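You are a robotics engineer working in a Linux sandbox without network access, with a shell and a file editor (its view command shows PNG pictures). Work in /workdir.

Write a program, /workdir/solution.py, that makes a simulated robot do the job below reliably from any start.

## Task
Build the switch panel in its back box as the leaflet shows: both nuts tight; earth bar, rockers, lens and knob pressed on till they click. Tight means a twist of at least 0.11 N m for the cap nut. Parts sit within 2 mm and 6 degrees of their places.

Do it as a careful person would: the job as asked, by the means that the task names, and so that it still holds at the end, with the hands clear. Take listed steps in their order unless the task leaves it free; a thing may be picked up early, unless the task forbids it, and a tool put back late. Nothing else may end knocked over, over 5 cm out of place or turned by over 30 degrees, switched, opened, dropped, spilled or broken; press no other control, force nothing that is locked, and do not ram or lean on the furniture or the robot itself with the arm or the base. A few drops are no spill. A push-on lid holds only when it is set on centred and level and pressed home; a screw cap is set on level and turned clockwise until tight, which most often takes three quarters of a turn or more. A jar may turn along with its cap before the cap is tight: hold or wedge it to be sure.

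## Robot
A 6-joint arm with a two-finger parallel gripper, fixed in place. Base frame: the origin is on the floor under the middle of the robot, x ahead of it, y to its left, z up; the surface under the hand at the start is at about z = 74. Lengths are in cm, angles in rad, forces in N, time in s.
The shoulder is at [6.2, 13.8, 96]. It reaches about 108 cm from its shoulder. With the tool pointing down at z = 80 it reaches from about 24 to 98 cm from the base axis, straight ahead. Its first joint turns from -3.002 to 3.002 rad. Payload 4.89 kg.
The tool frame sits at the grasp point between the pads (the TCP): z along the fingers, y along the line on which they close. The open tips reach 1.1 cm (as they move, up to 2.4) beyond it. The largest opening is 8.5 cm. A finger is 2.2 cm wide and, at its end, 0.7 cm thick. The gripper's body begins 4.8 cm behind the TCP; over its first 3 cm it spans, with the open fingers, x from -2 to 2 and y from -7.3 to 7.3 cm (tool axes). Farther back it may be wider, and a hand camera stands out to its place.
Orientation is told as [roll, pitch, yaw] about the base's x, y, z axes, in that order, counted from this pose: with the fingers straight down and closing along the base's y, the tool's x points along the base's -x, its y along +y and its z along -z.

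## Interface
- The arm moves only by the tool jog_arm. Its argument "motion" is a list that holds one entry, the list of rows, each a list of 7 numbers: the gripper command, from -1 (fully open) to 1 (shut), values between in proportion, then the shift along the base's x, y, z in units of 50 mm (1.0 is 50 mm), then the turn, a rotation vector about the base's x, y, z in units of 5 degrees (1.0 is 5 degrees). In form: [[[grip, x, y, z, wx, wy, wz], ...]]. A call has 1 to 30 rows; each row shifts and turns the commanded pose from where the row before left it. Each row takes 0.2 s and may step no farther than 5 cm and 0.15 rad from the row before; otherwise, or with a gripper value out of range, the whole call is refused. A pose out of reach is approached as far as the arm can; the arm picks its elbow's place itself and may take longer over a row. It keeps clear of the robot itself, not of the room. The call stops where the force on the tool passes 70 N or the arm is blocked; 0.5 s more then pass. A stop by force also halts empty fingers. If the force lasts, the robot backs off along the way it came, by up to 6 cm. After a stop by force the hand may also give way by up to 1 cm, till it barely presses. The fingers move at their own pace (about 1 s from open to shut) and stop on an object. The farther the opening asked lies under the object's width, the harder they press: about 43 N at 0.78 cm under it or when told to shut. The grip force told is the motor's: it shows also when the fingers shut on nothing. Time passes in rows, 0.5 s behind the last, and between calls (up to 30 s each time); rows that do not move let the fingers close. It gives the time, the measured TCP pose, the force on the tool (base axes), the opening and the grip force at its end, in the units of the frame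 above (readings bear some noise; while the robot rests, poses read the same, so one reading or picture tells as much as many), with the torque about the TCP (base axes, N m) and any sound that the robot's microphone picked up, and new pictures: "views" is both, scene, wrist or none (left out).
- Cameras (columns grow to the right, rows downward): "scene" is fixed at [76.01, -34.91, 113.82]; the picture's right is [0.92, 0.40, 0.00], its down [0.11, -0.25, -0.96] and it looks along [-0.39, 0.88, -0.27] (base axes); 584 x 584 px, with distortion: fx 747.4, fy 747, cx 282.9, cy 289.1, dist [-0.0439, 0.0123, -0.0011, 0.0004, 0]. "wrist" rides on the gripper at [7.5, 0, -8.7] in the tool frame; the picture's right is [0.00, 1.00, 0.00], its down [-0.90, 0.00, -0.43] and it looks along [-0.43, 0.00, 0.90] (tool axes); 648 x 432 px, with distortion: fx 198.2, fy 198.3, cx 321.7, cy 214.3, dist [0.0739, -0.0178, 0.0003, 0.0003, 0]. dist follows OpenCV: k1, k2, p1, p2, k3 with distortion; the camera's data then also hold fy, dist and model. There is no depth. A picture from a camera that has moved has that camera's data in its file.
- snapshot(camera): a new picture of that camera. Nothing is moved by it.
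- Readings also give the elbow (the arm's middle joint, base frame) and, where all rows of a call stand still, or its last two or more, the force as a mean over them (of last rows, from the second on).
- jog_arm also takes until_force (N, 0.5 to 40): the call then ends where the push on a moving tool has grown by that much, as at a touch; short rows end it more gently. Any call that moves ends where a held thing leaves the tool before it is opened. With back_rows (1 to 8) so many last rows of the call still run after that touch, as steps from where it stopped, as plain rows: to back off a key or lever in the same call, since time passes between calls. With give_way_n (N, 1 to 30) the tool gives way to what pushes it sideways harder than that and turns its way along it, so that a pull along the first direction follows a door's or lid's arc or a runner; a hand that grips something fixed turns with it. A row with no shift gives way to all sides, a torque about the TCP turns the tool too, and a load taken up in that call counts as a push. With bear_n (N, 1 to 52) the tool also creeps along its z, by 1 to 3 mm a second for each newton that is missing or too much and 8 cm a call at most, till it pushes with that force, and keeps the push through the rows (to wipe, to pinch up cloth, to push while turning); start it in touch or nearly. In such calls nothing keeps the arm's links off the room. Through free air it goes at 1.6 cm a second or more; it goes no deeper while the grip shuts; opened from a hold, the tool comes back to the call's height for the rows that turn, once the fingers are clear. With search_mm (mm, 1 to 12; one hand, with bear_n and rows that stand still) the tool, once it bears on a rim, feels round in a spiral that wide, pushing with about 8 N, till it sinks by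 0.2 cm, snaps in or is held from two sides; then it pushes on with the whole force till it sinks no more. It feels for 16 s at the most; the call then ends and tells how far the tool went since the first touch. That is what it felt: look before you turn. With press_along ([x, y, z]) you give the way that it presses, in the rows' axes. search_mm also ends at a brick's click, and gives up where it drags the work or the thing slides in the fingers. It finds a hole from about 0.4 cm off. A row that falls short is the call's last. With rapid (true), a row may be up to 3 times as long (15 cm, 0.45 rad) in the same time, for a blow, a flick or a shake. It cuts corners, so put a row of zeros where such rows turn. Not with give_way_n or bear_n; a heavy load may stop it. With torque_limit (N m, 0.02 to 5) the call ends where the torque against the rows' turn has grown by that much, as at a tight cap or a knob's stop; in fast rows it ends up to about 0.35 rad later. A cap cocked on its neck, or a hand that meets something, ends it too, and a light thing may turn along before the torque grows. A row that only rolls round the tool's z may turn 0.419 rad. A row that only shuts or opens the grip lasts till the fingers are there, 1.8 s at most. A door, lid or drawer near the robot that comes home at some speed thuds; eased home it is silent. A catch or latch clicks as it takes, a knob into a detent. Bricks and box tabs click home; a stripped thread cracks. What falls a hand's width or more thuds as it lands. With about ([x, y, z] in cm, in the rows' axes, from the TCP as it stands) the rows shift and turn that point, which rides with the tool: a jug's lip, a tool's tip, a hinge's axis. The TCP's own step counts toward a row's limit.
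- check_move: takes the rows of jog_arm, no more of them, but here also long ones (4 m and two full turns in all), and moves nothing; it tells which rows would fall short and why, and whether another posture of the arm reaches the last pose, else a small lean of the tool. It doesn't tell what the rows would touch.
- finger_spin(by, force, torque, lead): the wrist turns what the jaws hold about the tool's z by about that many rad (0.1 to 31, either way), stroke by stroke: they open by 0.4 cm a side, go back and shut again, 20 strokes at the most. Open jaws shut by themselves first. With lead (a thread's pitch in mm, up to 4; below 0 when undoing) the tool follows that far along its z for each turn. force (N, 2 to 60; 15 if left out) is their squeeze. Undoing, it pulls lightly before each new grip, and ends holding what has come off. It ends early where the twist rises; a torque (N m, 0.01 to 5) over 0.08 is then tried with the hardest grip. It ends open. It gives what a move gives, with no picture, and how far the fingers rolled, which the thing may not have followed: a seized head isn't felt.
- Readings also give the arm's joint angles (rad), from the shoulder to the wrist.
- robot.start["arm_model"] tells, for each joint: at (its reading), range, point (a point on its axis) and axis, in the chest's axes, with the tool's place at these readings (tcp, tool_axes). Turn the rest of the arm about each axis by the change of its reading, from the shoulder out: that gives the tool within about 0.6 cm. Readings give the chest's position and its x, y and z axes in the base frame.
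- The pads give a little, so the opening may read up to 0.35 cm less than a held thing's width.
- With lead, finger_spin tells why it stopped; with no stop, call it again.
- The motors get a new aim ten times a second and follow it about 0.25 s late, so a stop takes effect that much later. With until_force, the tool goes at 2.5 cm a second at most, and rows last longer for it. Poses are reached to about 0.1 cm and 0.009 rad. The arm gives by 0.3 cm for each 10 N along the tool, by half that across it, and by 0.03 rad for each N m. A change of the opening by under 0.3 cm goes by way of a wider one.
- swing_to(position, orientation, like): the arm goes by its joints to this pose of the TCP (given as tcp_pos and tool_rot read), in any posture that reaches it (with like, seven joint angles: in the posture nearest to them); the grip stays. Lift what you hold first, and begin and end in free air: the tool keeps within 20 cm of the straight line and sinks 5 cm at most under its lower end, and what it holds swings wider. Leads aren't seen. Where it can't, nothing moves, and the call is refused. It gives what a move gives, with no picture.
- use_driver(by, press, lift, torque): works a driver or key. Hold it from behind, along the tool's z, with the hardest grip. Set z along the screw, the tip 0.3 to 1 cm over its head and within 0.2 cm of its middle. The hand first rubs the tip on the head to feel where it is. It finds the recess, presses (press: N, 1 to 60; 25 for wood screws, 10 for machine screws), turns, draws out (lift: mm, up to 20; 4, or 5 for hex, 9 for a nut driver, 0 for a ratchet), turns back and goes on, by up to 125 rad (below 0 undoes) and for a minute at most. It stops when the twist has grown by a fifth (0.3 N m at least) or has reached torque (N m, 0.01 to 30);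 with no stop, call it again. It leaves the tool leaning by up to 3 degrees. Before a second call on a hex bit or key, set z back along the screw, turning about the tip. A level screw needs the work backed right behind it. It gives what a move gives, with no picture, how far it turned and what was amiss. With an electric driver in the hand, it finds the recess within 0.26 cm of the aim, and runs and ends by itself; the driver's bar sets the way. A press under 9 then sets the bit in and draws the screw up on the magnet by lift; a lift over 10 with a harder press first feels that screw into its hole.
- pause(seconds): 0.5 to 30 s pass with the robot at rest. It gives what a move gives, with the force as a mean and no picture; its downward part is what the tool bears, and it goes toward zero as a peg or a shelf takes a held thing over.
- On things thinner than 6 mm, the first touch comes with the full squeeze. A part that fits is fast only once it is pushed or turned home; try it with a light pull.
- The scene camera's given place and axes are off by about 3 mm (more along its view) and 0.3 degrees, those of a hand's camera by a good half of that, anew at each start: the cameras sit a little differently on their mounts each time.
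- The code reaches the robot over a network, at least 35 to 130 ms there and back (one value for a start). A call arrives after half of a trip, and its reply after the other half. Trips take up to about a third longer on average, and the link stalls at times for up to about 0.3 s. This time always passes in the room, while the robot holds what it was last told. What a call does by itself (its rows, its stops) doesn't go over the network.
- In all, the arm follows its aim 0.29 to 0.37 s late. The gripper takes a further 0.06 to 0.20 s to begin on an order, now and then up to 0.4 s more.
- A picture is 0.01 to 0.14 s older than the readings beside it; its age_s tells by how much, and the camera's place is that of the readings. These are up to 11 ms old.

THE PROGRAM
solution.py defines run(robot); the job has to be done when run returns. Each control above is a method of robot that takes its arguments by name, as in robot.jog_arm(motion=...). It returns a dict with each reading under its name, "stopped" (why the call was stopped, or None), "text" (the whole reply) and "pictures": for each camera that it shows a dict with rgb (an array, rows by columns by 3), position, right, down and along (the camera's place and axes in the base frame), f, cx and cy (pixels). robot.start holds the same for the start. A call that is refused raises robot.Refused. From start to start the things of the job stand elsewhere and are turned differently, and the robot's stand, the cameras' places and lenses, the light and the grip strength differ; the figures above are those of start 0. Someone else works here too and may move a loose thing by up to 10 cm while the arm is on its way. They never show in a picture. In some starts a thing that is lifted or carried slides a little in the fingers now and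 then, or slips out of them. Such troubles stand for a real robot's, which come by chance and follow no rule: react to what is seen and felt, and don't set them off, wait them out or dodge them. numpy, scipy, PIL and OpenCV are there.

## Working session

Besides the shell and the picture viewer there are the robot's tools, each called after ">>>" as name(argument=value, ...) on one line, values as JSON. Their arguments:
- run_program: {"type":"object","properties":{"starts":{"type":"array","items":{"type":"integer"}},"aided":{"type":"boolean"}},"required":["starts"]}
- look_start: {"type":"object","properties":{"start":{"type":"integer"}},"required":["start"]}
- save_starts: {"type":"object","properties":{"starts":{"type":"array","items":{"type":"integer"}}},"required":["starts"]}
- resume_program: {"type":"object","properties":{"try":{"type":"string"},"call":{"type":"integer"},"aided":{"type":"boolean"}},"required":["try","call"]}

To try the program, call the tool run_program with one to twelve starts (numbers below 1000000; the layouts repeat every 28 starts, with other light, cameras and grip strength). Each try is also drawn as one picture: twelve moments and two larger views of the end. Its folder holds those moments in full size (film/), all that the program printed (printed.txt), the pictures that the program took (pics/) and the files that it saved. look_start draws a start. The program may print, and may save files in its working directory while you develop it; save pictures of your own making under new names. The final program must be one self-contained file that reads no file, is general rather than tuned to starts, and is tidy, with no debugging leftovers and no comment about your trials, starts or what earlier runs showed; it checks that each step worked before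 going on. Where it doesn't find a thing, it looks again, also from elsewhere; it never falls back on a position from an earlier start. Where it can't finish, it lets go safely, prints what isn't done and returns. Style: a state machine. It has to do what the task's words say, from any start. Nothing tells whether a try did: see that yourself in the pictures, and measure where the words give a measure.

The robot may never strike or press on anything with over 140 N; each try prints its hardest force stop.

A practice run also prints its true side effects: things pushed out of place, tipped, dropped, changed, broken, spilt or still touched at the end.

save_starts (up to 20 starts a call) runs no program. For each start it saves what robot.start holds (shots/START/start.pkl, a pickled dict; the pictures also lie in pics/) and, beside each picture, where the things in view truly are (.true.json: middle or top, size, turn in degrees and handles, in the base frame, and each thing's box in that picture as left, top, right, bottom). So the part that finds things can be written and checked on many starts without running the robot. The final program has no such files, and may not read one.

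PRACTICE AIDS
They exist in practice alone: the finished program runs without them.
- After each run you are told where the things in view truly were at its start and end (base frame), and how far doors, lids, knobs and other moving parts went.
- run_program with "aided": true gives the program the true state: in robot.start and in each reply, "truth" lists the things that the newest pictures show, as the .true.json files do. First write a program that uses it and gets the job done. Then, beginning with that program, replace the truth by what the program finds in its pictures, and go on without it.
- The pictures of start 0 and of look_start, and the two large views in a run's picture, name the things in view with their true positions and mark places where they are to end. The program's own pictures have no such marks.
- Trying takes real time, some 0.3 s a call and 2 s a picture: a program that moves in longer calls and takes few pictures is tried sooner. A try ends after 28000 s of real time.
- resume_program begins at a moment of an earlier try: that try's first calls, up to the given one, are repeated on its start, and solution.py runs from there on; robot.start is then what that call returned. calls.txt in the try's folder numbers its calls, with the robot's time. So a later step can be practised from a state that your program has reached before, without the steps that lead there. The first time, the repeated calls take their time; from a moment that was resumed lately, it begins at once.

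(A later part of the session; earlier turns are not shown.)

```bash
cd /workdir && cat src/c_view.py src/d_find.py
```

```text
# ---------------------------------------------------------------- pictures

# Log brightness, log red/green and log blue/green against the bench top, then the spread of
# the brightness and that of the tint.
COLOURS = {
    'bench': (-0.10, 0.00, 0.00, 0.35, 0.06),
    'white': (0.48, 0.21, -0.17, 0.16, 0.06),
    'cream': (0.25, 0.26, -0.31, 0.25, 0.05),
    'grey': (-0.10, 0.18, -0.16, 0.22, 0.06),
    'black': (-1.10, 0.19, -0.12, 0.40, 0.09),
    'blue': (-0.45, -0.11, 0.32, 0.40, 0.11),
    'orange': (-0.30, 0.80, -0.85, 0.40, 0.17),
    'red': (-1.00, 1.45, -0.20, 0.50, 0.33),
    'green': (-0.35, -0.25, -0.45, 0.40, 0.18),
    'brass': (0.15, 0.22, -0.70, 0.30, 0.14),
    'wood': (-0.15, 0.52, -0.55, 0.35, 0.11),
}


def sample(image, pixels, how=cv2.INTER_LINEAR):
    """The image's values at a two-dimensional array of pixel positions."""
    return cv2.remap(image, pixels.astype(np.float32), None, how)


class View:
    """A picture with its camera.

    The mount corrects the camera's given pose. The tint is that of the bench in this camera's pictures, if known.
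    """

    def __init__(self, picture, tool=None, width=OPEN, mount=np.eye(4), tint=None):
        self.image = np.asarray(picture['rgb'], np.float32)[..., :3]
        axes = Rotation.from_matrix(np.array([picture[axis] for axis in ('right', 'down', 'along')], float).T)
        self.given = frame(picture['position'], axes.as_matrix())
        self.pose = self.given @ mount
        self.focal = np.array([picture['f'], picture.get('fy', picture['f'])], float)
        self.centre = np.array([picture['cx'], picture['cy']], float) - 0.5
        self.distortion = np.array(picture.get('dist', np.zeros(5)), float)
        self.tool, self.width, self.tint = tool, width, tint
        # Where the background is the floor, and where it is anything but the bench's top.
        self.floor = self.beyond = np.zeros(self.image.shape[:2], np.uint8)
        self._colours = None

    @property
    def eye(self):
        return self.pose[:3, 3]

    def project(self, points, pose=None):
        """Pixel positions of points; those far outside the field of view get a position off the picture."""
        local = apply(inverse(self.pose if pose is None else pose), points)
        depth = np.maximum(local[..., 2], 1e-3)
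        x, y = local[..., 0] / depth, local[..., 1] / depth
        square = x * x + y * y
        k1, k2, p1, p2, k3 = self.distortion
        gain = 1 + square * (k1 + square * (k2 + square * k3))
        bent = np.stack([x * gain + 2 * p1 * x * y + p2 * (square + 2 * x * x),
                         y * gain + 2 * p2 * x * y + p1 * (square + 2 * y * y)], -1)
        return np.where(square[..., None] < 3.2, bent * self.focal + self.centre, -100.0)

    def ground(self):
        """For each pixel, the point that it looks at in the plane of the bench's top."""
        size = self.image.shape[1::-1]
        pixels = np.dstack(np.meshgrid(*[np.arange(1.5, count, 4) for count in size]))
        rays = cv2.undistortPoints(((pixels - self.centre) / self.focal).reshape(-1, 1, 2), np.eye(3), self.distortion)
        rays = np.c_[rays[:, 0], np.ones(len(rays))] @ self.pose[:3, :3].T
        points = self.eye + rays * (TABLE - self.eye[2]) / rays[:, 2:].clip(None, -0.01)
        return cv2.resize(points.reshape(*pixels.shape[:2], 3), size)

    def shows(self, points):
        """Which of the points are in the picture and not behind the hand."""
        pixels = self.project(points)
        shown = ((pixels > 4) & (pixels < np.array(self.image.shape[1::-1]) - 5)).all(1)
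        if self.tool is not None:
            back = inverse(self.tool)
            shown[shown] = ~crosses(finger_blocks(self.width), apply(back, points[shown]), apply(back, self.eye), 0.12)
        return shown

    def colour(self, *names):
        """For each pixel, the chance that it has one of these colours."""
        if self._colours is None:
            self._colours = self._sort_colours()
        return sum(self._colours[name].astype(np.float32) for name in names) / 255

    def _bench_tint(self, warm, cool):
        """The commonest tint near the known one; with none known, the bluest of the common tints is the bench's."""
        counts = cv2.GaussianBlur(np.histogram2d(warm, cool, 100, [[-0.5, 0.5]] * 2)[0], (0, 0), 2.5)
        tints = np.mgrid[-0.495:0.5:0.01, -0.495:0.5:0.01].transpose(1, 2, 0)
        if self.tint is None:
            common = tints[(counts == cv2.dilate(counts, np.ones((9, 9)))) & (counts >= 0.07 * counts.max())]
            self.tint = common[np.argmax(common[:, 1] - common[:, 0])]
        near = np.linalg.norm(tints - self.tint, axis=2) < 0.09
        return tints[near][counts[near].argmax()].astype(np.float32)

    def _sort_colours(self):
        red, green, blue = np.log(cv2.GaussianBlur(self.image, (0, 0), 0.6) + 4).transpose(2, 0, 1)
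        warm, cool = red - green, blue - green
        tint = self._bench_tint(warm[green > 3.9], cool[green > 3.9])
        warm, cool = warm - tint[0], cool - tint[1]
        bench = ((np.hypot(warm, cool) < 0.06) & (green > 3.7)).astype(np.float32)
        if not bench.any():
            return {name: np.zeros(green.shape, np.uint8) for name in COLOURS}

        def spread(image):
            return cv2.resize(cv2.GaussianBlur(cv2.resize(image, (40, 30), interpolation=cv2.INTER_AREA), (0, 0), 3),
                              image.shape[::-1])

        bright = green - (spread(green * bench) + 0.02 * np.median(green[bench > 0])) / (spread(bench) + 0.02)
        glare = self.image.min(2) > 230
        bright[glare], warm[glare], cool[glare] = COLOURS['white'][:3]
        distance = np.array([((bright - level) / light) ** 2 + ((warm - a) ** 2 + (cool - b) ** 2) / tint ** 2
                             for level, a, b, light, tint in COLOURS.values()], np.float32)
        chance = np.exp(-0.5 * (distance - distance.min(0).clip(None, 16)).clip(None, 60))
        chance *= 255 / chance.sum(0).clip(1)
        return dict(zip(COLOURS, chance.astype(np.uint8)))

    def covered_by(self, things, margin=0.1):
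        """A mask of the pixels that these things take up."""
        mask = np.zeros(self.image.shape[:2], np.uint8)
        for thing in things:
            for low, high in thing.kind.shape.bounds():
                cuts = np.linspace(low[0] - margin, high[0] + margin, 2 + int((high[0] - low[0]) / 5))
                for ends in zip(cuts, cuts[1:]):
                    corners = [(x, y, z) for x in ends for y in (low[1] - margin, high[1] + margin)
                               for z in (low[2], high[2])]
                    pixels = self.project(apply(thing.pose, corners))
                    if pixels.min() > -100:
                        cv2.fillConvexPoly(mask, cv2.convexHull(pixels.round().astype(np.int32)), 1)
        return mask

    def edge_offsets(self, pixels, normals, reach):
        """How far along each normal the nearest clear edge lies, and how strong it is."""
        steps = np.arange(-reach - 1, reach + 1.01, 0.25)
        across = pixels[:, None] + steps[None, :, None] * normals[:, None]
        along = (normals[:, ::-1] * (-1, 1))[:, None]
        profile = sum(sample(self.image, across + side * along, cv2.INTER_CUBIC) for side in (-1, 0, 1)) / 3
        slope = np.linalg.norm(profile[:, 4:] - profile[:, :-4], axis=2)
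        steps, middle = steps[3:-3], slope[:, 1:-1]
        peaks = np.where((middle >= slope[:, :-2]) & (middle > slope[:, 2:]), middle * np.exp(-(steps / reach) ** 2), 0)
        best, rows = peaks.argmax(1), np.arange(len(pixels))
        before, top, after = (slope[rows, best + k] for k in range(3))
        shift = 0.125 * (before - after) / np.minimum(before - 2 * top + after, -1e-6)
        return steps[best] + shift.clip(-0.25, 0.25), np.where(peaks.max(1) > 0, top, 0)


# ---------------------------------------------------------------- finding things

def edge_misses(shape, pose, view, reach, others):
    """The shape's edge points in a view, their normals there, and how far off the picture's edges are."""
    points, tangents = shape.edges(apply(inverse(pose), view.eye))
    world = apply(pose, points)
    shown = view.shows(world)
    for other in others:
        back = inverse(other.pose)
        shown &= ~other.kind.shape.hides(apply(back, world), apply(back, view.eye), 0.03)
    if shown.sum() < 5:
        return None
    world = world[shown]
    pixels = view.project(world)
    way = view.project(apply(pose, (points + 0.01 * tangents)[shown])) - pixels
    normals = way[:, ::-1] * (1, -1) / np.linalg.norm(way, axis=1, keepdims=True).clip(1e-9)
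    span = max(1.3, reach * view.focal[0] / np.linalg.norm(pose[:3, 3] - view.eye))
    return (world, pixels, normals, span) + view.edge_offsets(pixels, normals, span)


def fit_edges(shape, pose, views, free=(0, 1, 5), reaches=(0.3, 0.2, 0.12, 0.06, 0.06), others=(), calibrate=False):
    """Moves a pose, and if asked the camera's mount, until the shape's edges lie on those of the pictures.

    Returns the pose and the share of its edge points that lie on an edge.
    """
    small, support = 1e-4, 0.0
    steps = np.eye(6) * small
    stiffness = np.array([1, 1, 1, 3, 3, 3.0])
    damping = np.diag(np.r_[stiffness[list(free)], 4 * stiffness if calibrate else []])
    for reach in reaches:
        rows, misses, weights, scales = [], [], [], []
        for view in views:
            found = edge_misses(shape, pose, view, reach, others)
            if found is None:
                continue
            world, pixels, normals, span, offsets, strength = found
            moved = [view.project(apply(pose @ nudge(steps[k]) @ inverse(pose), world)) for k in free]
            if calibrate:
                moved += [view.project(world, view.pose @ nudge(step)) for step in steps]
            rows.append(np.stack([((there - pixels) * normals).sum(1) / small for there in moved], 1))
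            misses.append(offsets)
            weights.append(np.where(strength > 4, strength.clip(None, 30) / 30, 0))
            scales.append(np.full(len(offsets), max(0.3, span / 5)))
        if not rows:
            return pose, 0.0
        rows, misses, weights, scales = map(np.concatenate, (rows, misses, weights, scales))
        weights = weights * (abs(rows).max(1) < 1e4)
        trust = weights
        for _ in range(8):
            change = np.linalg.solve(rows.T @ (rows * trust[:, None]) + damping, rows.T @ (misses * trust))
            left = misses - rows @ change
            trust = weights / (1 + (left / scales) ** 2)
        step = np.zeros(6)
        step[list(free)] = change[:len(free)]
        pose = pose @ nudge(step)
        if calibrate:
            for view in views:
                view.pose = view.pose @ nudge(change[len(free):])
        support = np.mean((abs(left) < 0.6) & (weights > 0))
    return pose, support


class Chart:
    """A level grid of cells around a pose, onto which pictures are laid."""

    def __init__(self, pose, half_x, half_y, cell=0.2):
        self.pose, self.cell = pose, cell
        self.x, self.y = np.meshgrid(np.arange(-half_x, half_x, cell), np.arange(-half_y, half_y, cell))
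        self.allowed = True     # the cells in which things are sought

    def points(self, z):
        return apply(self.pose, np.dstack([self.x, self.y, np.full(self.x.shape, z)]))

    def colour(self, views, names, z, known=(), bare=False):
        """The share of these colours at a height, steep and near views first, and where any view sees.

        Known things are left out and, with bare, so is all that is seen against the floor.
        """
        points = self.points(z)
        coarse = points[1::3, 1::3]
        total, weights = np.zeros(self.x.shape), np.zeros(self.x.shape)
        for view in views:
            way = view.eye - coarse
            weight = view.shows(coarse.reshape(-1, 3)).reshape(coarse.shape[:2]) * way[..., 2] ** 2 / (way ** 2).sum(2) ** 2
            if weight.any():
                pixels = view.project(points)
                weight = cv2.resize(weight, self.x.shape[::-1], interpolation=cv2.INTER_NEAREST) * (pixels.min(2) > 0)
                weight *= 1 - sample(view.covered_by(known) | (view.floor & bare), pixels, cv2.INTER_NEAREST)
                total += weight * sample(view.colour(*names), pixels)
                weights += weight
        return (total / (weights + 1e-12)).astype(np.float32), (weights > 0).astype(np.float32)

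    def mean(self, image, outer, inner, yaw, rounded=False):
        """The image's mean between two rectangles or circles around each cell."""
        count = int(np.hypot(*outer) / self.cell) + 1
        x, y = np.meshgrid(*[np.arange(-count, count + 1) * self.cell] * 2)
        x, y = abs(x * np.cos(yaw) + y * np.sin(yaw)), abs(y * np.cos(yaw) - x * np.sin(yaw))

        def within(half):
            depth = half[0] - np.hypot(x, y) if rounded else np.minimum(half[0] - x, half[1] - y)
            return (depth / self.cell + 0.5).clip(0, 1) * (half[0] > 0)

        kernel = within(outer) - within(inner)
        return cv2.filter2D(image, -1, (kernel / kernel.sum()).astype(np.float32), borderType=cv2.BORDER_CONSTANT)

    def silhouette(self, hulls, eye, z):
        """The cells at a height that solids cover as the eye sees them."""
        back, mask = inverse(self.pose), np.zeros(self.x.shape, np.uint8)
        eye = apply(back, eye)
        for points in hulls:
            points = apply(back, points)
            points += (eye - points) * (z - points[:, 2:]) / (eye[2] - points[:, 2:])
            cells = (points[:, :2] - (self.x[0, 0], self.y[0, 0])) / self.cell
            cv2.fillConvexPoly(mask, cv2.convexHull((8 * cells).round().astype(np.int32)), 1, shift=3)
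        return mask.astype(np.float32)

    def peaks(self, scores, yaws, least, count, spacing):
        """The best poses, with their scores, from one image of scores for each yaw."""
        best, which = np.max(scores, 0) * self.allowed, np.argmax(scores, 0)
        found = []
        while len(found) < count and best.max() > least:
            cell = np.unravel_index(best.argmax(), best.shape)
            found.append((self.pose @ flat(self.x[cell], self.y[cell], 0, yaws[which[cell]]), float(best[cell])))
            best[np.hypot(self.x - self.x[cell], self.y - self.y[cell]) < spacing] = -1
        return found


def box_guesses(view, pose, half_x, half_y):
    """Likely poses of the box: a dark top on a wooden base that stands on the bench."""
    chart = Chart(pose, half_x, half_y, 0.4)
    dark, wood, bench = (chart.colour([view], names, z)[0]
                         for names, z in ((('black',), 4.0), (('wood', 'brass'), 1.0), (('bench',), 0.0)))
    yaws = np.arange(0, np.pi, 0.06)
    scores = [chart.mean(dark, (10.4, 2.7), (0, 0), yaw) * chart.mean(wood, (12.5, 4.1), (10.9, 3.1), yaw)
              * (chart.mean(bench, (14.5, 6), (13, 4.6), yaw) + 0.2) for yaw in yaws]
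    return chart.peaks(scores, yaws, 0.03, 2, 12)


def top_guesses(kind, views, chart, known, count):
    """Likely poses of a kind, from the colour and size of its top face."""
    half, height = np.array(kind.face[:2]), kind.face[2]
    colour, seen = chart.colour(views, kind.colours, height, known)
    yaws = [0.0] if kind.round else np.linspace(0, np.pi, int(8 + 4 * half.max()), endpoint=False)
    scores = []
    for yaw in yaws:
        face, ring = (half - 0.08, kind.hole, yaw, kind.round), (half + 0.8, half + 0.2, yaw, kind.round)
        scores.append(chart.mean(colour, *face) / chart.mean(seen, *face).clip(0.7)
                      - chart.mean(colour, *ring) / chart.mean(seen, *ring).clip(0.3))
    return chart.peaks(scores, yaws, 0.2, count, 1.5 * half.min() + 0.5)


def match_outline(kind, pose, views, known):
    """The poses near a guess that put a part's outline best on what is not bench, best first."""
    half = np.array(kind.face[:2])
    body = apply(kind.shape.pose, kind.shape.points[::max(1, len(kind.shape.points) // 70)])
    body = body - np.c_[0.06 * np.sign(body[:, :2]), np.zeros(len(body))]
    angle = np.linspace(0, 2 * np.pi, 24, endpoint=False)
    rim = np.c_[np.cos(angle), np.sin(angle)]
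    if not kind.round:
        rim /= abs(rim).max(1, keepdims=True)
    face, ring = (np.c_[rim * (half + grown), np.full(len(rim), kind.face[2])] for grown in (-0.15, 0.25))
    shifts = np.stack(np.meshgrid(*[np.arange(-1.05, 1.1, 0.15)] * 2, [0.0]), -1).reshape(-1, 1, 3)
    turns = [0.0] if kind.round else np.arange(-7, 8) * 0.13 / max(1, half.max() / 2) ** 1.3
    scores = np.zeros((len(turns), len(shifts)))
    for view in views:
        covered = view.covered_by(known) > 0
        solid = cv2.GaussianBlur(np.where(covered | view.floor, 0.6, 1 - view.colour('bench')).astype(np.float32), (0, 0), 1)
        top = cv2.GaussianBlur(np.where(covered, 0.5, view.colour(*kind.colours)).astype(np.float32), (0, 0), 1)
        for points, image, weight in ((body, solid, 0.0 if kind is NUT else 2.0), (face, top, 1.0), (ring, top, -0.5)):
            shown = view.shows(apply(pose, points))
            if shown.any():
                for row, yaw in enumerate(turns):
                    pixels = view.project(apply(pose @ flat(0, 0, 0, yaw), points[shown]) + shifts)
                    scores[row] += weight * sample(image, pixels).sum(1) / len(points)
    return [flat(*shifts[scores[row].argmax(), 0]) @ pose @ flat(0, 0, 0, turns[row])
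            for row in np.argsort(-scores.max(1))[:3]]


def likeness(thing, views, known):
    """How well the pictures show the part's colour on its top face, and the bench round about it."""
    kind, half = thing.kind, np.array(thing.kind.face[:2])
    chart = Chart(thing.pose, *(half + 1.8), 0.1)
    x, y = abs(chart.x), abs(chart.y)
    out = np.hypot(x, y) - half[0] if kind.round else np.maximum(x - half[0], y - half[1])

    def share(cells, names, z, hidden, bare=True):
        colour, seen = chart.colour(views, names, z, hidden, bare)
        return colour[cells].sum() / max(seen[cells].sum(), 0.2 * cells.sum())

    face = share((out < -0.1) & ((x > kind.hole[0]) | (y > kind.hole[1])), kind.colours, kind.face[2], known, False)
    spill = share((out > 0.25) & (out < 0.9), kind.colours, kind.face[2], known + [thing])
    bench = share((out > 0.4) & (out < 1.8), ('bench',), 0.0, known + [thing])
    return max(0.0, face - spill) * np.clip((bench - 0.25) / 0.4, 0, 1)


def best_views(views, thing, count=3):
    """The nearest and steepest of the views that show a thing."""
    middle = apply(thing.pose, [(0, 0, thing.kind.face[2])])
    return sorted((view for view in views if view.shows(middle)[0]),
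                  key=lambda view: np.sum((view.eye - middle) ** 2) / (view.eye[2] - TABLE))[:count]


def refit(kind, pose, views, known):
    """A part on the bench fitted from a pose close to it, with a score for how well the pictures show it."""
    others = [thing for thing in known if apart(thing.pose, pose) < 24]
    pose, support = fit_edges(kind.shape, pose, views, kind.freedom, others=others)
    return Thing(kind, pose, support * likeness(Thing(kind, pose), views, others))


def find(kind, views, chart, known, count):
    """Parts of a kind on the chart, best first; known things are left out of the pictures."""
    found = []
    for guess, _ in top_guesses(kind, views, chart, known, count):
        near = best_views(views, Thing(kind, guess))
        fits = [refit(kind, pose, near, known) for pose in match_outline(kind, guess, near, known)]
        found.append(max(fits, key=lambda thing: thing.score))
    found.sort(key=lambda thing: -thing.score)
    return [thing for rank, thing in enumerate(found)
            if all(apart(thing.pose, better.pose) > 1.6 * min(kind.face[:2]) for better in found[:rank])]


class Closeup:
    """Pictures of one spot, for telling how a part lies there."""

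    def __init__(self, kind, spot, views, known, reach=1.5):
        self.kind, self.reach = kind.upright, reach
        self.known = [thing for thing in known if apart(thing.pose, spot) < 24]
        self.half, self.z = int(7.5 * np.linalg.norm(np.ptp(self.kind.shape.extent(), axis=0))), self.kind.height / 2
        self.chart = Chart(flat(*spot[:3, 3]), *[0.1 * self.half + reach] * 2, 0.1)
        self.views, self.layers = [], []
        for view in views:
            bench, seen = self.chart.colour([view], ('bench',), self.z, self.known)
            seen *= 1 - sample(view.beyond, view.project(self.chart.points(self.z)))
            if view.shows(apply(spot, [self.z * UP]))[0]:
                self.views.append(view)
                self.layers.append(((1 - bench) * seen, seen, self.chart.colour([view], kind.colours, self.z)[0] * seen))

    def masks(self, kind, pose):
        lowest = 0.8 * kind.height if self.kind is NUT else 0.0     # a nut's sides mirror the bench
        hulls = [apply(pose, np.maximum(points, (-np.inf, -np.inf, lowest))) for points in kind.shape.hulls()]
        return [self.chart.silhouette(hulls, view.eye, self.z) for view in self.views]

    def guesses(self, kind):
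        """The poses that lay a silhouette best over what is not bench."""
        yaws = [0.0] if kind.round else np.arange(0, kind.period - 0.01, np.pi / 18)
        edge = int(round(self.reach / 0.1))
        inner = np.s_[edge:edge + 2 * self.half + 1]
        scores = np.array([sum(cv2.matchTemplate(2 * solid - seen, mask[inner, inner], cv2.TM_CCORR) for mask, (solid, seen, _)
                               in zip(self.masks(kind, self.chart.pose @ flat(0, 0, 0, yaw)), self.layers)) for yaw in yaws])
        best = scores.max((1, 2))
        peaks = [at for at in np.argsort(-best) if best[at] >= max(best[at - 1], best[(at + 1) % len(yaws)])]
        shifts = [0.1 * np.array(np.unravel_index(score.argmax(), score.shape)[::-1]) - self.reach for score in scores]
        return [self.chart.pose @ flat(*shifts[at], 0, yaws[at]) for at in peaks[:4]]

    def fit(self, kind, pose):
        """The part fitted from a pose, scored by its edges, its silhouette and its colour."""
        pose, support = fit_edges(kind.shape, pose, self.views, kind.freedom, (0.25, 0.15, 0.1, 0.06), self.known)
        shared = joined = coloured = 0.0
        for mask, (solid, seen, colour) in zip(self.masks(kind, pose), self.layers):
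            shared += (mask * solid).sum()
            joined += (mask * seen + (cv2.dilate(mask, np.ones((15, 15))) - mask) * solid).sum()
            coloured += (mask * colour).sum()
        return Thing(kind, pose, support * (shared / max(joined, 1)) ** 2 * min(1.0, 2.5 * coloured / max(shared, 1)))

    def detail(self, thing):
        """A weight that favours the rest which explains more of the pictures."""
        eyes = [apply(inverse(thing.pose), view.eye) for view in self.views]
        if self.kind is not BAR:
            return sum(len(thing.kind.shape.edges(eye)[0]) for eye in eyes) ** 0.3
        top = thing.pose @ thing.kind.shape.pose
        strip = apply(top, skin([block(3.0, 0.2, BAR.height, BAR.height)], 0.2))
        brass, weights = 0.35 * 0.05, 0.05
        for view in self.views:
            eye = apply(inverse(top), view.eye) - BAR.height * UP
            weight = max(0.0, eye[2] / np.linalg.norm(eye) - 0.15) * view.shows(strip)
            brass += np.mean(weight * (1 - sample(view.colour('green', 'bench'), view.project(strip)[None])[0]))
            weights += np.mean(weight)
        return 0.3 + brass / weights

    def recognise(self, expected=None):
        """The part in the rest that suits the pictures best, or None; in doubt it lies as expected."""
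        def merit(thing):
            foreseen = expected and thing.kind is expected.kind and abs(turned(expected, thing)) < 0.6
            return thing.score * self.detail(thing) * (1.1 if foreseen else 1.0)

        kinds = [self.kind] + lying(self.kind) if self.views else []
        return max((self.fit(kind, pose) for kind in kinds for pose in self.guesses(kind)), key=merit, default=None)


def turned(before, after):
    """How far a part has plainly turned on the bench."""
    return 0.0 if before.kind.round else wrap(heading(after.pose) - heading(before.pose), before.kind.period)


def facing_robot(pose):
    """The box's pose with its y pointing away from the robot."""
    return pose if pose[:2, 1] @ pose[:2, 3] > 0 else pose @ flat(0, 0, 0, np.pi)
```

```bash
cd /workdir && cat src/e_plan.py src/f_arm.py hook.py tmp/dropper.py; cat dev.py | head -120
```

```text
# ---------------------------------------------------------------- room to move

WALL = 99.0


class Bench:
    """The bench around the box: where its top is, and how high other things stand on and by it."""
    HALF = np.array([64.0, 44.0])
    COARSE, FINE = 0.4, 0.1

    def __init__(self, box, views, things, barred):
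        self.back = inverse(box)
        self.barred = barred        # tool poses that the arm did not get to
        chart = Chart(box, *self.HALF, self.COARSE)
        top = np.max([chart.colour([view], ('bench',), 0.0, things)[0] for view in views], 0) > 0.5
        under = self._stamp(np.zeros(top.shape, np.float32), self.COARSE, things, 0.9, whole=True) > 0
        top = cv2.morphologyEx((top | under).astype(np.uint8), cv2.MORPH_OPEN, np.ones((3, 3), np.uint8))
        top = cv2.morphologyEx(top, cv2.MORPH_CLOSE, np.ones((3, 3), np.uint8))
        labels = cv2.connectedComponents(top, connectivity=4)[1]
        self.top = labels == np.bincount(labels[top > 0]).argmax()
        whole = cv2.morphologyEx(self.top.astype(np.uint8), cv2.MORPH_CLOSE, np.ones((25, 25)))
        self.whole = cv2.blur(whole.astype(np.float32), (5, 5))     # with what stands on it, fading at its edges
        self.inside = cv2.distanceTransform(self.top.astype(np.uint8), cv2.DIST_L2, 3) * self.COARSE

        # What breaks the top is a low thing, unless it joins what stands at the back: then it is the
        # foot of a board that leans back, such as the leaflet. Where there is no top at all is a wall.
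        behind_edge = np.logical_or.accumulate(self.top)
        labels = cv2.connectedComponents((behind_edge & ~self.top).astype(np.uint8))[1]
        board = np.logical_or.accumulate(np.isin(labels, labels[-1]) & (labels > 0))
        heights = np.where(board, 1.9 * self.COARSE * board.cumsum(0), 3.0 * (labels > 0)).astype(np.float32)
        heights = cv2.dilate(cv2.morphologyEx(heights, cv2.MORPH_CLOSE, np.ones((1, 15))), np.ones((1, 3)))
        heights[np.flatnonzero(self.top.sum(1) * self.COARSE > 6)[-1] - 1:] = WALL
        wall = self.top.sum(0) * self.COARSE < 10
        self.front = chart.y[np.median(self.top.argmax(0)[~wall]).astype(int), 0]
        self.ends = chart.x[0, ~wall][[0, -1]]
        heights[:, np.convolve(wall, np.ones(7), 'same') > 0] = WALL
        # Things may stand out from a wall in front of the bench, where no picture shows it.
        heights[(chart.y < self.front - 5) & (np.convolve(wall, np.ones(41), 'same') > 0)] = WALL
        self.fixed = cv2.resize(heights, None, fx=4, fy=4, interpolation=cv2.INTER_NEAREST)

    def _cells(self, points, cell):
        return (apply(self.back, points)[..., :2] + self.HALF) / cell

    def _stamp(self, heights, cell, things, margin, whole=False):
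        slabs = []
        for thing in things:
            for low, high in [thing.kind.shape.extent()] if whole else thing.kind.shape.bounds():
                points = apply(thing.pose, corners(low - margin, high + margin))
                slabs.append((points[:, 2].max() - margin - TABLE, points))
        for height, points in slabs:
            cells = cv2.convexHull(self._cells(points, cell).round().astype(np.int32))[:, 0]
            (left, top), (right, bottom) = cells.min(0).clip(0), cells.max(0) + 1
            window = heights[top:bottom, left:right]
            if window.size:
                np.maximum(window, cv2.fillConvexPoly(np.zeros_like(window), cells - (left, top), height), out=window)
        return heights

    def heights(self, things, margin):
        """The map of heights with these things on it, each grown sideways by the margin."""
        return self._stamp(self.fixed.copy(), self.FINE, things, margin)

    def _read(self, image, points, cell):
        cells = self._cells(points, cell).round().astype(int).clip(0, np.array(image.shape[::-1]) - 1)
        return image[cells[..., 1], cells[..., 0]]

    def overlap(self, heights, points):
        """By how much points would have to rise to clear the map."""
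        return (self._read(heights, points, self.FINE) + TABLE - points[:, 2]).max()

    def room(self, points):
        """How far each point is from the nearest edge of the free top."""
        return self._read(self.inside, points, self.COARSE)

    def chart(self, *extent):
        """A chart for seeking things on the bench alone."""
        chart = Chart(*extent)
        chart.allowed = self._read(self.whole, chart.points(0), self.COARSE) > 0.1
        return chart

    def mark(self, view):
        ground = view.ground()
        view.floor = np.uint8(apply(self.back, ground)[..., 1] < self.front + 0.3)
        view.beyond = np.uint8(self._read(self.whole, ground, self.COARSE) < 0.7)
        return view

    def allows(self, tool, rise, spare):
        """Whether the arm can take a tool pose, and rise from it."""
        return (reachable(tool, spare) and reachable(raised(tool, rise), spare) and not
                any(apart(tool, bar) < 4 and np.linalg.norm(turn_between(tool, bar)) < 0.4 for bar in self.barred))

    def route(self, start, goal, points, things, gap, floor, hub):
        """Tool poses that rise, pass over everything by the gap and sink to the goal; None if there are none."""
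        heights = self.heights(things, 1.2)
        heights = np.where(heights < WALL, heights, cv2.erode(heights, np.ones((11, 11))))
        if apart(start, goal) > 2:      # a loose part may have been moved into the way
            heights = np.maximum(heights, floor)
        keep, take = start[:3, :3], goal[:3, :3]
        for stops in ([], [frame(goal[:3, 3], keep)], [frame(start[:3, 3], take)], [frame(hub, keep), frame(hub, take)]):
            path = [start]
            for stop in stops + [goal]:
                path += way(path[-1], stop)
            lifts = np.array([max(0.0, self.overlap(heights, with_wrist(pose, points)) + gap) for pose in path])
            order = np.arange(len(path))
            lifts = (lifts - 1.2 * (abs(order - order[:, None]) - 1).clip(0)).max(1)
            path = [raised(pose, lift) for pose, lift in zip(path, lifts)]
            if lifts.max() < 16 and all(reachable(pose, -0.4) for pose in path):
                return way(start, path[0], 1.0) + path[:1] + path + path[-1:] + way(path[-1], goal, 1.0)
        return None


class Use(Enum):
    FIT = auto()
    MOVE = auto()
    RIGHT = auto()


@dataclass
class Hold:
    """A way to hold a part: a point on it, the turn of the fingers from its y, their height and their tilt."""
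    use: Use
    width: float
    tips: float
    x: float = 0.0
    y: float = 0.0
    yaw: float = 0.0
    tilt: float = 0.0

    def tool(self, part):
        spot = apply(part, (self.x, self.y, 0.0))
        pose = tool_pose(spot, heading(part) + self.yaw, self.tilt)
        along = pose[:3, 2]
        pose[:3, 3] += UP * (self.tips + 1.1 * abs(np.sin(self.tilt))) + along * (0.4, 0.4, 0)
        pose[:3, 3] -= along * tip_length(self.width)
        return pose


def useful_holds(kind):
    """Holds from which an upright part can be fitted, or a lying one turned toward upright."""
    yaws = np.arange(24) * np.pi / 12 if kind.round else (0.0, np.pi)
    if not kind.lean:
        return [Hold(Use.FIT, kind.width, kind.tips, yaw=yaw) for yaw in yaws]
    swing, tips = kind.lean - kind.righted.lean, max(0.15, kind.height / 2 - 1.1)
    return [Hold(Use.RIGHT, kind.width, tips, yaw=side + flip, tilt=share * swing)
            for side in (yaws if kind.period == np.pi else (0.0,)) for flip, share in ((0, -0.55), (np.pi, 0.45))]


def moving_holds(kind, tilt):
    """Holds that are good enough to move a part to a better place."""
    if kind.round:
        spots = [(kind.width, 0.2, aside * np.cos(yaw), aside * np.sin(yaw), yaw)
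                 for yaw in np.arange(12) * np.pi / 12 for aside in (0, -0.5, 0.5)]
    elif kind.lean:
        spots = [(kind.width, 0.15, 0, 0, 0)]
    elif kind in (GRID, COVER):
        spots = [(kind.width, 0.15, x, 0, 0) for x in (0, -3, 3, -6, 6)]
        if kind is COVER:
            spots += [(0.9, 0.15, x, y, 0) for x in (0, -4, 4) for y in (-2.44, 2.44)]
            spots += [(2.84, 0.15, x, 0, np.pi / 2) for x in (-9.27, 9.27)]
        spots = spots if abs(tilt) < 0.3 else []
    else:
        half_x, half_y, height = kind.face
        tips = 2.15 if height > 3 else 0.2
        spots = [(kind.width, tips, share * half_x, 0, 0) for share in (0, -0.6, 0.6)]
        spots += [(2 * half_x, tips, 0, share * half_y, np.pi / 2) for share in (0, -0.6, 0.6)]
    return [Hold(Use.MOVE, width, tips, x, y, yaw + flip, tilt)
            for width, tips, x, y, yaw in spots for flip in (0, np.pi)]


def hover_height(kind, hold):
    return max(2.5, kind.face[2] + 2.2 - hold.tips)


def choose_hold(bench, part, others, holds, margins=(1.0, 0.5, 0.2), spare=0.0):
    """The hold with the most room around it and the opening to go down with, or None."""
    tools = [(hold, hold.tool(part.pose)) for hold in holds]
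    tools = [(hold, tool) for hold, tool in tools if bench.allows(tool, hover_height(part.kind, hold), spare)]
    tools.sort(key=lambda pair: abs(posture(pair[1])[2]) + 4 * np.hypot(pair[0].x, pair[0].y))
    for margin in margins if tools else ():
        heights = bench.heights(others, margin)
        for play in (1.6, 0.8):
            for hold, tool in tools:
                opening = round(min(hold.width + play, OPEN), 1)
                if bench.overlap(heights, with_wrist(tool, hand_points(hold.width, opening))) < -0.05:
                    return hold, opening
    return None


def choose_moving_hold(bench, part, others):
    for margins, tilt in product(((1.0, 0.5), (0.2,)), (0.0, 0.26, 0.52, 0.78)):
        holds = moving_holds(part.kind, tilt) + (moving_holds(part.kind, -tilt) if tilt else [])
        choice = choose_hold(bench, part, others, holds, margins, spare=0.5)
        if choice:
            return choice
    return None


def parking_place(bench, part, tool, width, others, shunned):
    """The nearest free pose on the bench for the held part from which it can be taken up again to some use."""
    grip = inverse(part.pose) @ tool
    outline = skin(part.kind.shape.bounds(), 0.6)
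    hand, holds = hand_points(width, round(width + 1.2, 1)), useful_holds(part.kind)
    grip = raised(grip, max(0.0, -apply(grip, hand)[:, 2].min()) + 0.3)     # the fingers may touch down first
    level = flat(*part.pose[:2, 3], TABLE, heading(tool) - heading(grip))
    steps = sorted(product(np.arange(-44, 45, 2.0), repeat=2), key=lambda step: np.hypot(*step))
    for space, useful in ((2.5, True), (1.0, True), (0.8, False)):
        heights = bench.heights(others, space)
        for step, yaw in product(steps, np.array([0, 1, -1, 2, -2, 3, -3, 4]) * np.pi / 4):
            place = flat(*step) @ level @ flat(0, 0, 0, yaw)
            if (bench.room(apply(place, outline)).min() > space + 1
                    and bench.overlap(heights, apply(place, outline)) < 0.05
                    and all(apart(place, thing.pose) > 7 + thing.kind.face[0] + part.kind.face[0] for thing in shunned)
                    and bench.allows(place @ grip, 5, 3)
                    and bench.overlap(heights, with_wrist(place @ grip, hand)) < 0
                    and (not useful or choose_hold(bench, Thing(part.kind, place), others, holds, (1.0,), 3))):
                return place
    return None


# ---------------------------------------------------------------- the arm

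SHUT = 0.0


def capped(vector, limit):
    return vector * min(1.0, limit / (np.linalg.norm(vector) + 1e-12))


class Arm:
    """The arm's rows shift its commanded pose, which is followed here as the aim."""

    def __init__(self, robot):
        self.robot = robot
        self.mount, self.tint = np.eye(4), None
        self.clicks = 0
        self._take(robot.start)
        self.aim, self.opening = self.pose, OPEN

    def _take(self, reply):
        self.reply = reply
        self.pose = frame(reply['tcp_pos'], Rotation.from_euler('xyz', reply['tool_rot']).as_matrix() @ HAND_DOWN)
        self.width = reply['width']
        self.clicks += any(line.startswith('heard') and ('snap' in line or 'click' in line)
                           for line in reply['text'].splitlines())

    def _check_aim(self):
        """At rest the commanded pose lies within the arm's resolution of the measured one."""
        shift, twist = self.aim[:3, 3] - self.pose[:3, 3], turn_between(self.pose, self.aim)
        self.aim = frame(self.pose[:3, 3] + np.r_[capped(shift[:2], 0.07), capped(shift[2:], 0.07)],
                         turn(capped(twist, 0.007)) @ self.pose[:3, :3])

    def follow(self, poses, rest=3, **options):
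        """Goes through the poses and rests; tells whether it got there without a stop."""
        grip = 1 - 2 * self.opening / OPEN
        poses = poses + (poses[-1:] or [self.aim]) * rest
        for first in range(0, len(poses), 30):
            ends = poses[first:first + 30]
            rows = [[grip, *(end[:3, 3] - start[:3, 3]) / 5, *np.degrees(turn_between(start, end)) / 5]
                    for start, end in zip([self.aim] + ends, ends)]
            self._take(self.robot.jog_arm(motion=[np.array(rows).tolist()], **options))
            self.aim = self.pose if self.reply['stopped'] else ends[-1]
            if self.reply['stopped']:
                return False
        if rest:
            self._check_aim()
        return True

    def move(self, goal, stride=2.5, **options):
        return self.follow(way(self.aim, goal, stride), **options)

    def rise(self, height):
        return self.move(raised(self.aim, height), 1.0)

    def grip(self, opening):
        self.opening = min(opening, OPEN)
        self.follow([], rest=4)

    def settle(self, goal):
        """Takes out what is left of the way to a pose; tells whether nothing stopped it."""
        for _ in range(3):
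            if np.linalg.norm(goal[:3, 3] - self.aim[:3, 3]) + 4 * np.linalg.norm(turn_between(self.aim, goal)) < 0.02:
                break
            if not self.move(goal, 0.6):
                return False
        return True

    def feel(self, goal, force, stride):
        """Goes slowly to a pose; tells whether it touched something on the way."""
        return not self.move(goal, stride, rest=0, until_force=force)

    def press(self, force, **options):
        self.follow([], rest=8, bear_n=force, press_along=[0, 0, -1], **options)

    def ease(self):
        """Takes the push off the tool."""
        push = self.reply['ft_force'][2]
        if push > 2:
            self.rise(0.03 * (push - 1))

    def spin(self, angle, torque, lead):
        """Turns what the fingers hold; returns the twist that ended it, or 0."""
        self._take(self.robot.finger_spin(by=angle, force=25, torque=torque, lead=lead))
        self.aim, self.opening = self.pose, min(self.width, OPEN)
        reason = self.reply['stopped'] or ''
        slipped = re.search(r'at about (\S+) N m', reason)
        return torque if 'torque asked for' in reason else float(slipped.group(1)) if slipped else 0.0

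    def look(self):
        picture = self.robot.snapshot(camera='wrist')['pictures']['wrist']
        return View(picture, self.pose, self.width, self.mount, self.tint)


# ---- development hooks
import pickle, time, traceback
np.set_printoptions(suppress=True, linewidth=200)
LOG = []
def _d(a, b):
    d = inverse(a) @ b
    return '%s %s' % (d[:3, 3].round(2), np.degrees(Rotation.from_matrix(d[:3, :3]).as_rotvec()).round(1))
def _lie(k):
    up = next((u for u in LEAFLET if u.name == k.name), None)
    return lying(up).index(k) if up and k in lying(up) else None
class Spy:
    def __init__(s, rb): s.rb = rb; s.start = rb.start; s.Refused = rb.Refused; s.n = 0; s.truth = None
    def __getattr__(s, k):
        f = getattr(s.rb, k)
        def g(**kw):
            r = f(**kw); s.n += 1
            if r.get('truth'): s.truth = r['truth']
            h = [l for l in r['text'].splitlines() if l.startswith('heard')]
            st = r['stopped'] if r['stopped'] and 'as much as was asked' not in r['stopped'] else ''
            if st or h: print('   [%d] %s F%s w%.2f %s' % (s.n, st.split(';')[0][:110], r['ft_force'], r['width'], h))
            return r
        return g
class Dev(Job):
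    def __init__(s, robot):
        super().__init__(robot); look = s.arm.look
        def spy():
            v = look()
            LOG.append(dict(n=robot.n, state=s.now, tool=v.tool, width=v.width, mount=s.arm.mount, held=s.held, truth=robot.truth,
                            tint=s.arm.tint, lie=s.part and _lie(s.part.kind), lies=[_lie(t.kind) for t in s.around()], part=s.part and (s.part.kind.name, s.part.pose), box=s.box.pose, slot=s.steps[0][1] if s.steps else None,
                            known=[(t.kind.name, t.pose) for t in s.around()]))
            return v
        s.arm.look = spy
        for st in State:
            n = st.name.lower()
            if hasattr(s, n): setattr(s, n, s.wrap(n, getattr(s, n)))
    def wrap(s, n, f):
        def g():
            s.now = n; r = f()
            if n == 'survey':
                print('box', s.box.pose[:3, 3].round(2), np.degrees(heading(s.box.pose)).round(2), 'mount', _d(np.eye(4), s.arm.mount), [(t.kind.name[:3], round(float(t.score), 2)) for t in s.loose])
            if n == 'choose' and r is State.APPROACH:
                h = s.hold; print('[%d] t%.0f %s @%s %s' % (s.robot.n, s.arm.reply['t'], s.part.kind.name, apply(s.bench.back, s.part.pose[:3, 3])[:2].round(1), 'fit' if h.use is Use.FIT else '%s w%.1f tilt %.2f' % (h.use.name, h.width, h.tilt)), s.opening)
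            elif (n, r.name) not in (('approach', 'GRASP'), ('grasp', 'CARRY'), ('carry', 'INSERT'), ('insert', 'TIGHTEN'), ('tighten', 'RELEASE'), ('grasp', 'PARK'), ('park', 'CHOOSE'), ('choose', 'EXAMINE'), ('examine', 'CHOOSE'), ('insert', 'RELEASE'), ('release', 'CHOOSE')): print('  [%d] %s -> %s' % (s.robot.n, n, r.name))
            return r
        return g
    def note(s, word):
        if word == 'gripped': s.now = 'gripped'; s.arm.look(); return
        if s.held is None: print('   ' + word + (s.truth_line() if word.startswith('examined') else '')); return
        print('   %s left %.2f off %s F%s' % (word, s.height_left(), (inverse(s.place(0)) @ s.arm.pose @ s.held)[:2, 3].round(2), s.arm.reply['ft_force']))
    def truth_line(s):
        n = s.part.kind.name; c = s.part.pose[:3, 3]
        T = [t for t in s.robot.truth or [] if t['name'] == {'dimmer': 'dimmer module', 'lamp': 'lamp module', 'switch': 'switch module', 'outlet': 'outlet module', 'lens': 'lamp lens', 'knob': 'dimmer knob', 'grid': 'module grid', 'cover': 'cover plate'}.get(n, n)]
        if not T: return ' no truth'
        t = min(T, key=lambda t: np.linalg.norm(t['centre'] - c)); return ' | true tilt %s at %s d %.1f' % (t['tilt'], apply(inverse(s.box.pose), t['centre']).round(1), np.linalg.norm((t['centre'] - c)[:2]))
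    def crowded(s, v):
        c = super().crowded(v)
        if c > .05: print('   crowded %.2f' % c)
        return c
    def lost(s):
        t = s.arm.reply['t']; print('   LOST at', (inverse(s.box.pose) @ s.arm.pose @ (np.eye(4) if s.held is None else s.held))[:3, 3].round(1), 'from', apply(inverse(s.box.pose), s.part.pose[:3, 3]).round(1))
        return super().lost()
def run(robot):
    t = time.time(); spy = Spy(robot)
    try: globals().get('Trial', Dev)(spy).run()
    except Exception: traceback.print_exc(); print(traceback.format_exc())
    pickle.dump(LOG, open('log.pkl', 'wb'))
    print(' ' * 2400)
    print('calls', spy.n, 'real %.0f' % (time.time() - t), 'cpu %.0f' % time.process_time())

class Trial(Dev):
    todo = None
    def carry(s):
        if s.todo is None:
            s.rng = np.random.default_rng(int(s.overview.image.sum())); w = np.array([3, .3, .7, .7, .7, 1.5, 1.5, 1.5, .3, 1.5, 1.5, 1, 1, 1, 2.5, 2.5])
            s.todo = list(s.rng.choice(16, 5, replace=False, p=w / w.sum()))
        step = 16 - len(s.steps)
        if step in s.todo:
            s.todo.remove(step); arm = s.arm; arm.rise(5.0)
            for _ in range(6):
                a = s.rng.uniform(0, 2 * np.pi); size = s.rng.uniform(.6, 1.1) if s.part.kind.rests else .15
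                axis = arm.aim[:3, 1] * s.rng.choice((-1, 1)) + .4 * np.array([np.cos(a), np.sin(a), 0]); axis /= np.linalg.norm(axis)
                goal = frame(arm.aim[:3, 3], turn(axis * size) @ arm.aim[:3, :3])
                if reachable(goal, 1) and s.bench.overlap(s.bench.heights(s.around(), 1.0), with_wrist(goal, hand_points(OPEN))) < -.5 and s.travel(goal): break
            print('DROP', s.part.kind.name); arm.grip(s.hold.width + 2.5)
            return s.lost()
        return super().carry()
import json,glob,pickle,cv2,numpy as np,time
import sol
from sol import *
from tools_mont import mont
CAM_IN_TOOL=None
def pic(f):
    d=json.load(open(f+'.json')); d['rgb']=cv2.imread(f+'.png')[...,::-1].copy(); return d
def mount_nominal(s):
    st=pickle.load(open('shots/%d/start.pkl'%(s%28),'rb')); v=View(st['pictures']['wrist'])
    T=frame(st['tcp_pos'],Rotation.from_euler('xyz',st['tool_rot']).as_matrix()@HAND_DOWN); return inverse(T)@v.given
def view(f,s,width=8.5,mount=np.eye(4)):
    v=View(pic(f),None,width,mount); v.tool=v.given@inverse(mount_nominal(s)); return v
def survey_files(s): return [f[:-4] for f in sorted(glob.glob('runs/008_start%d/pics/*_wrist.png'%s))][1:]
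SS=(2,3,5,8,14,15,19,20,22,23,25,26)
NAMES={'dimmer module':DIMMER,'earth bar':BAR,'lamp module':LAMP,'rocker':ROCKER,'switch module':SWITCH,'lamp lens':LENS,'cap nut':NUT,'outlet module':OUTLET,'dimmer knob':KNOB,'module grid':GRID,'cover plate':COVER}
def things(T): return [Thing(NAMES[t['name']],flat(*t['centre'][:2],t['foot_top_z'][0],np.radians(t['yaw']))) for t in T]
def truth(s):
    out=[]
    for c in ('scene','wrist'):
        T=json.load(open('shots/%d/pics/000_%s.true.json'%(s,c))); T=T if isinstance(T,list) else T['things']
        for t in things(T):
            if not any(apart(t.pose,o.pose)<.2 for o in out): out.append(t)
    return out
PAL=dict(bench=(90,140,190),white=(255,255,255),cream=(255,240,120),grey=(130,130,130),black=(0,0,0),blue=(0,0,255),orange=(255,130,0),red=(255,0,0),green=(0,180,0),brass=(150,255,0),wood=(140,80,20))
def labels(v):
    o=sum(v.colour(n)[...,None]*np.array(c) for n,c in PAL.items())+(1-v.colour(*PAL))[...,None].clip(0)*np.array((255,0,255))
    return o[...,::-1].clip(0,255).astype(np.uint8)
def bgr(v): return v.image[...,::-1].astype(np.uint8).copy()
KINDS={k.name:k for k in LEAFLET+(BOX,)}
def log(run):
    L=pickle.load(open('runs/%s/log.pkl'%run,'rb'))
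    F=sorted(glob.glob('runs/%s/pics/*_wrist.png'%run),key=lambda f:int(f.split('/')[-1].split('_')[0]))[1:]
    if len(F)!=len(L): print('pics',len(F),'log',len(L))
    for e,f in zip(L,F): e['run']=run; e['f']=f[:-4]
    return L
TINT={}
def run_tint(run):
    if run not in TINT:
        F=sorted(glob.glob('runs/%s/pics/*_wrist.png'%run),key=lambda f:int(f.split('/')[-1].split('_')[0]))
        v=View(pic(F[1][:-4])); v.colour('bench'); TINT[run]=v.tint
    return TINT[run]
def lview(e): return View(pic(e['f']),e['tool'],e['width'],e['mount'],e['tint'] if 'tint' in e else run_tint(e['run']))
def vkind(n,i): return KINDS[n] if i is None else lying(KINDS[n])[i]
def lknown(e): return [Thing(vkind(n,i),p) for (n,p),i in zip(e['known'],e.get('lies',[None]*99))]
def lbench(L):
    S=[e for e in L if e['state']=='survey'][:6]; V=[lview(e) for e in S]; e=next(e for e in L if e['state']=='approach')
    for v in V: v.pose=v.given@L[-1]['mount']
    return Bench(L[-1]['box'],V,lknown(e)+[Thing(KINDS[e['part'][0]],e['part'][1])],[])
def crop(v,kind,pose,half=60,sc=3,text='',also=None,lab=False):
    im=cv2.resize(labels(v) if lab else (255*(bgr(v)/255.)**.75).astype(np.uint8),None,fx=sc,fy=sc,interpolation=cv2.INTER_CUBIC)
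    for ps,col in ((also,(0,255,0)),(pose,(0,0,255))):
        if ps is None: continue
        W=apply(ps,kind.shape.edges(apply(inverse(ps),v.eye))[0]); P=v.project(W[v.shows(W)])
        for q in P: cv2.circle(im,tuple(((q+.5)*sc).astype(int).tolist()),1,col,-1)
    h=half*sc; c=(v.project(apply(pose,(0,0,kind.face[2]/2)))*sc).astype(int).clip(h,np.array(im.shape[1::-1])-h); im=im[c[1]-h:c[1]+h,c[0]-h:c[0]+h].copy()
    cv2.putText(im,text,(3,14),0,.5,(0,255,255),1); return im
def dd(a,b):
    d=inverse(a)@b; return '%s %s'%(d[:3,3].round(2),np.degrees(Rotation.from_matrix(d[:3,:3]).as_rotvec()).round(1))
np.set_printoptions(suppress=True,linewidth=200)
def true_of(e,kind,near):
    T=[t for t in (e['truth'] or []) if NAMES.get(t['name']) is kind]
    return min(T,key=lambda t:np.linalg.norm(np.array(t['centre'])-near),default=None)
def tline(e,k,p):
    c=apply(p,(0,0,k.height/2)); t=true_of(e,k,c)
    if not t: return 'no truth'
    return 'true d%s yaw%+.0f tilt %s'%((p[:3,:3].T@(np.array(t['centre'])-c)).round(2),np.degrees(wrap(np.radians(t['yaw'])-heading(p),np.pi)),t['tilt'])
ON_BENCH=(0,1,5)
_B={}
def mview(e):
    if e['run'] not in _B: _B[e['run']]=lbench(log(e['run']))
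    return _B[e['run']].mark(lview(e))
```

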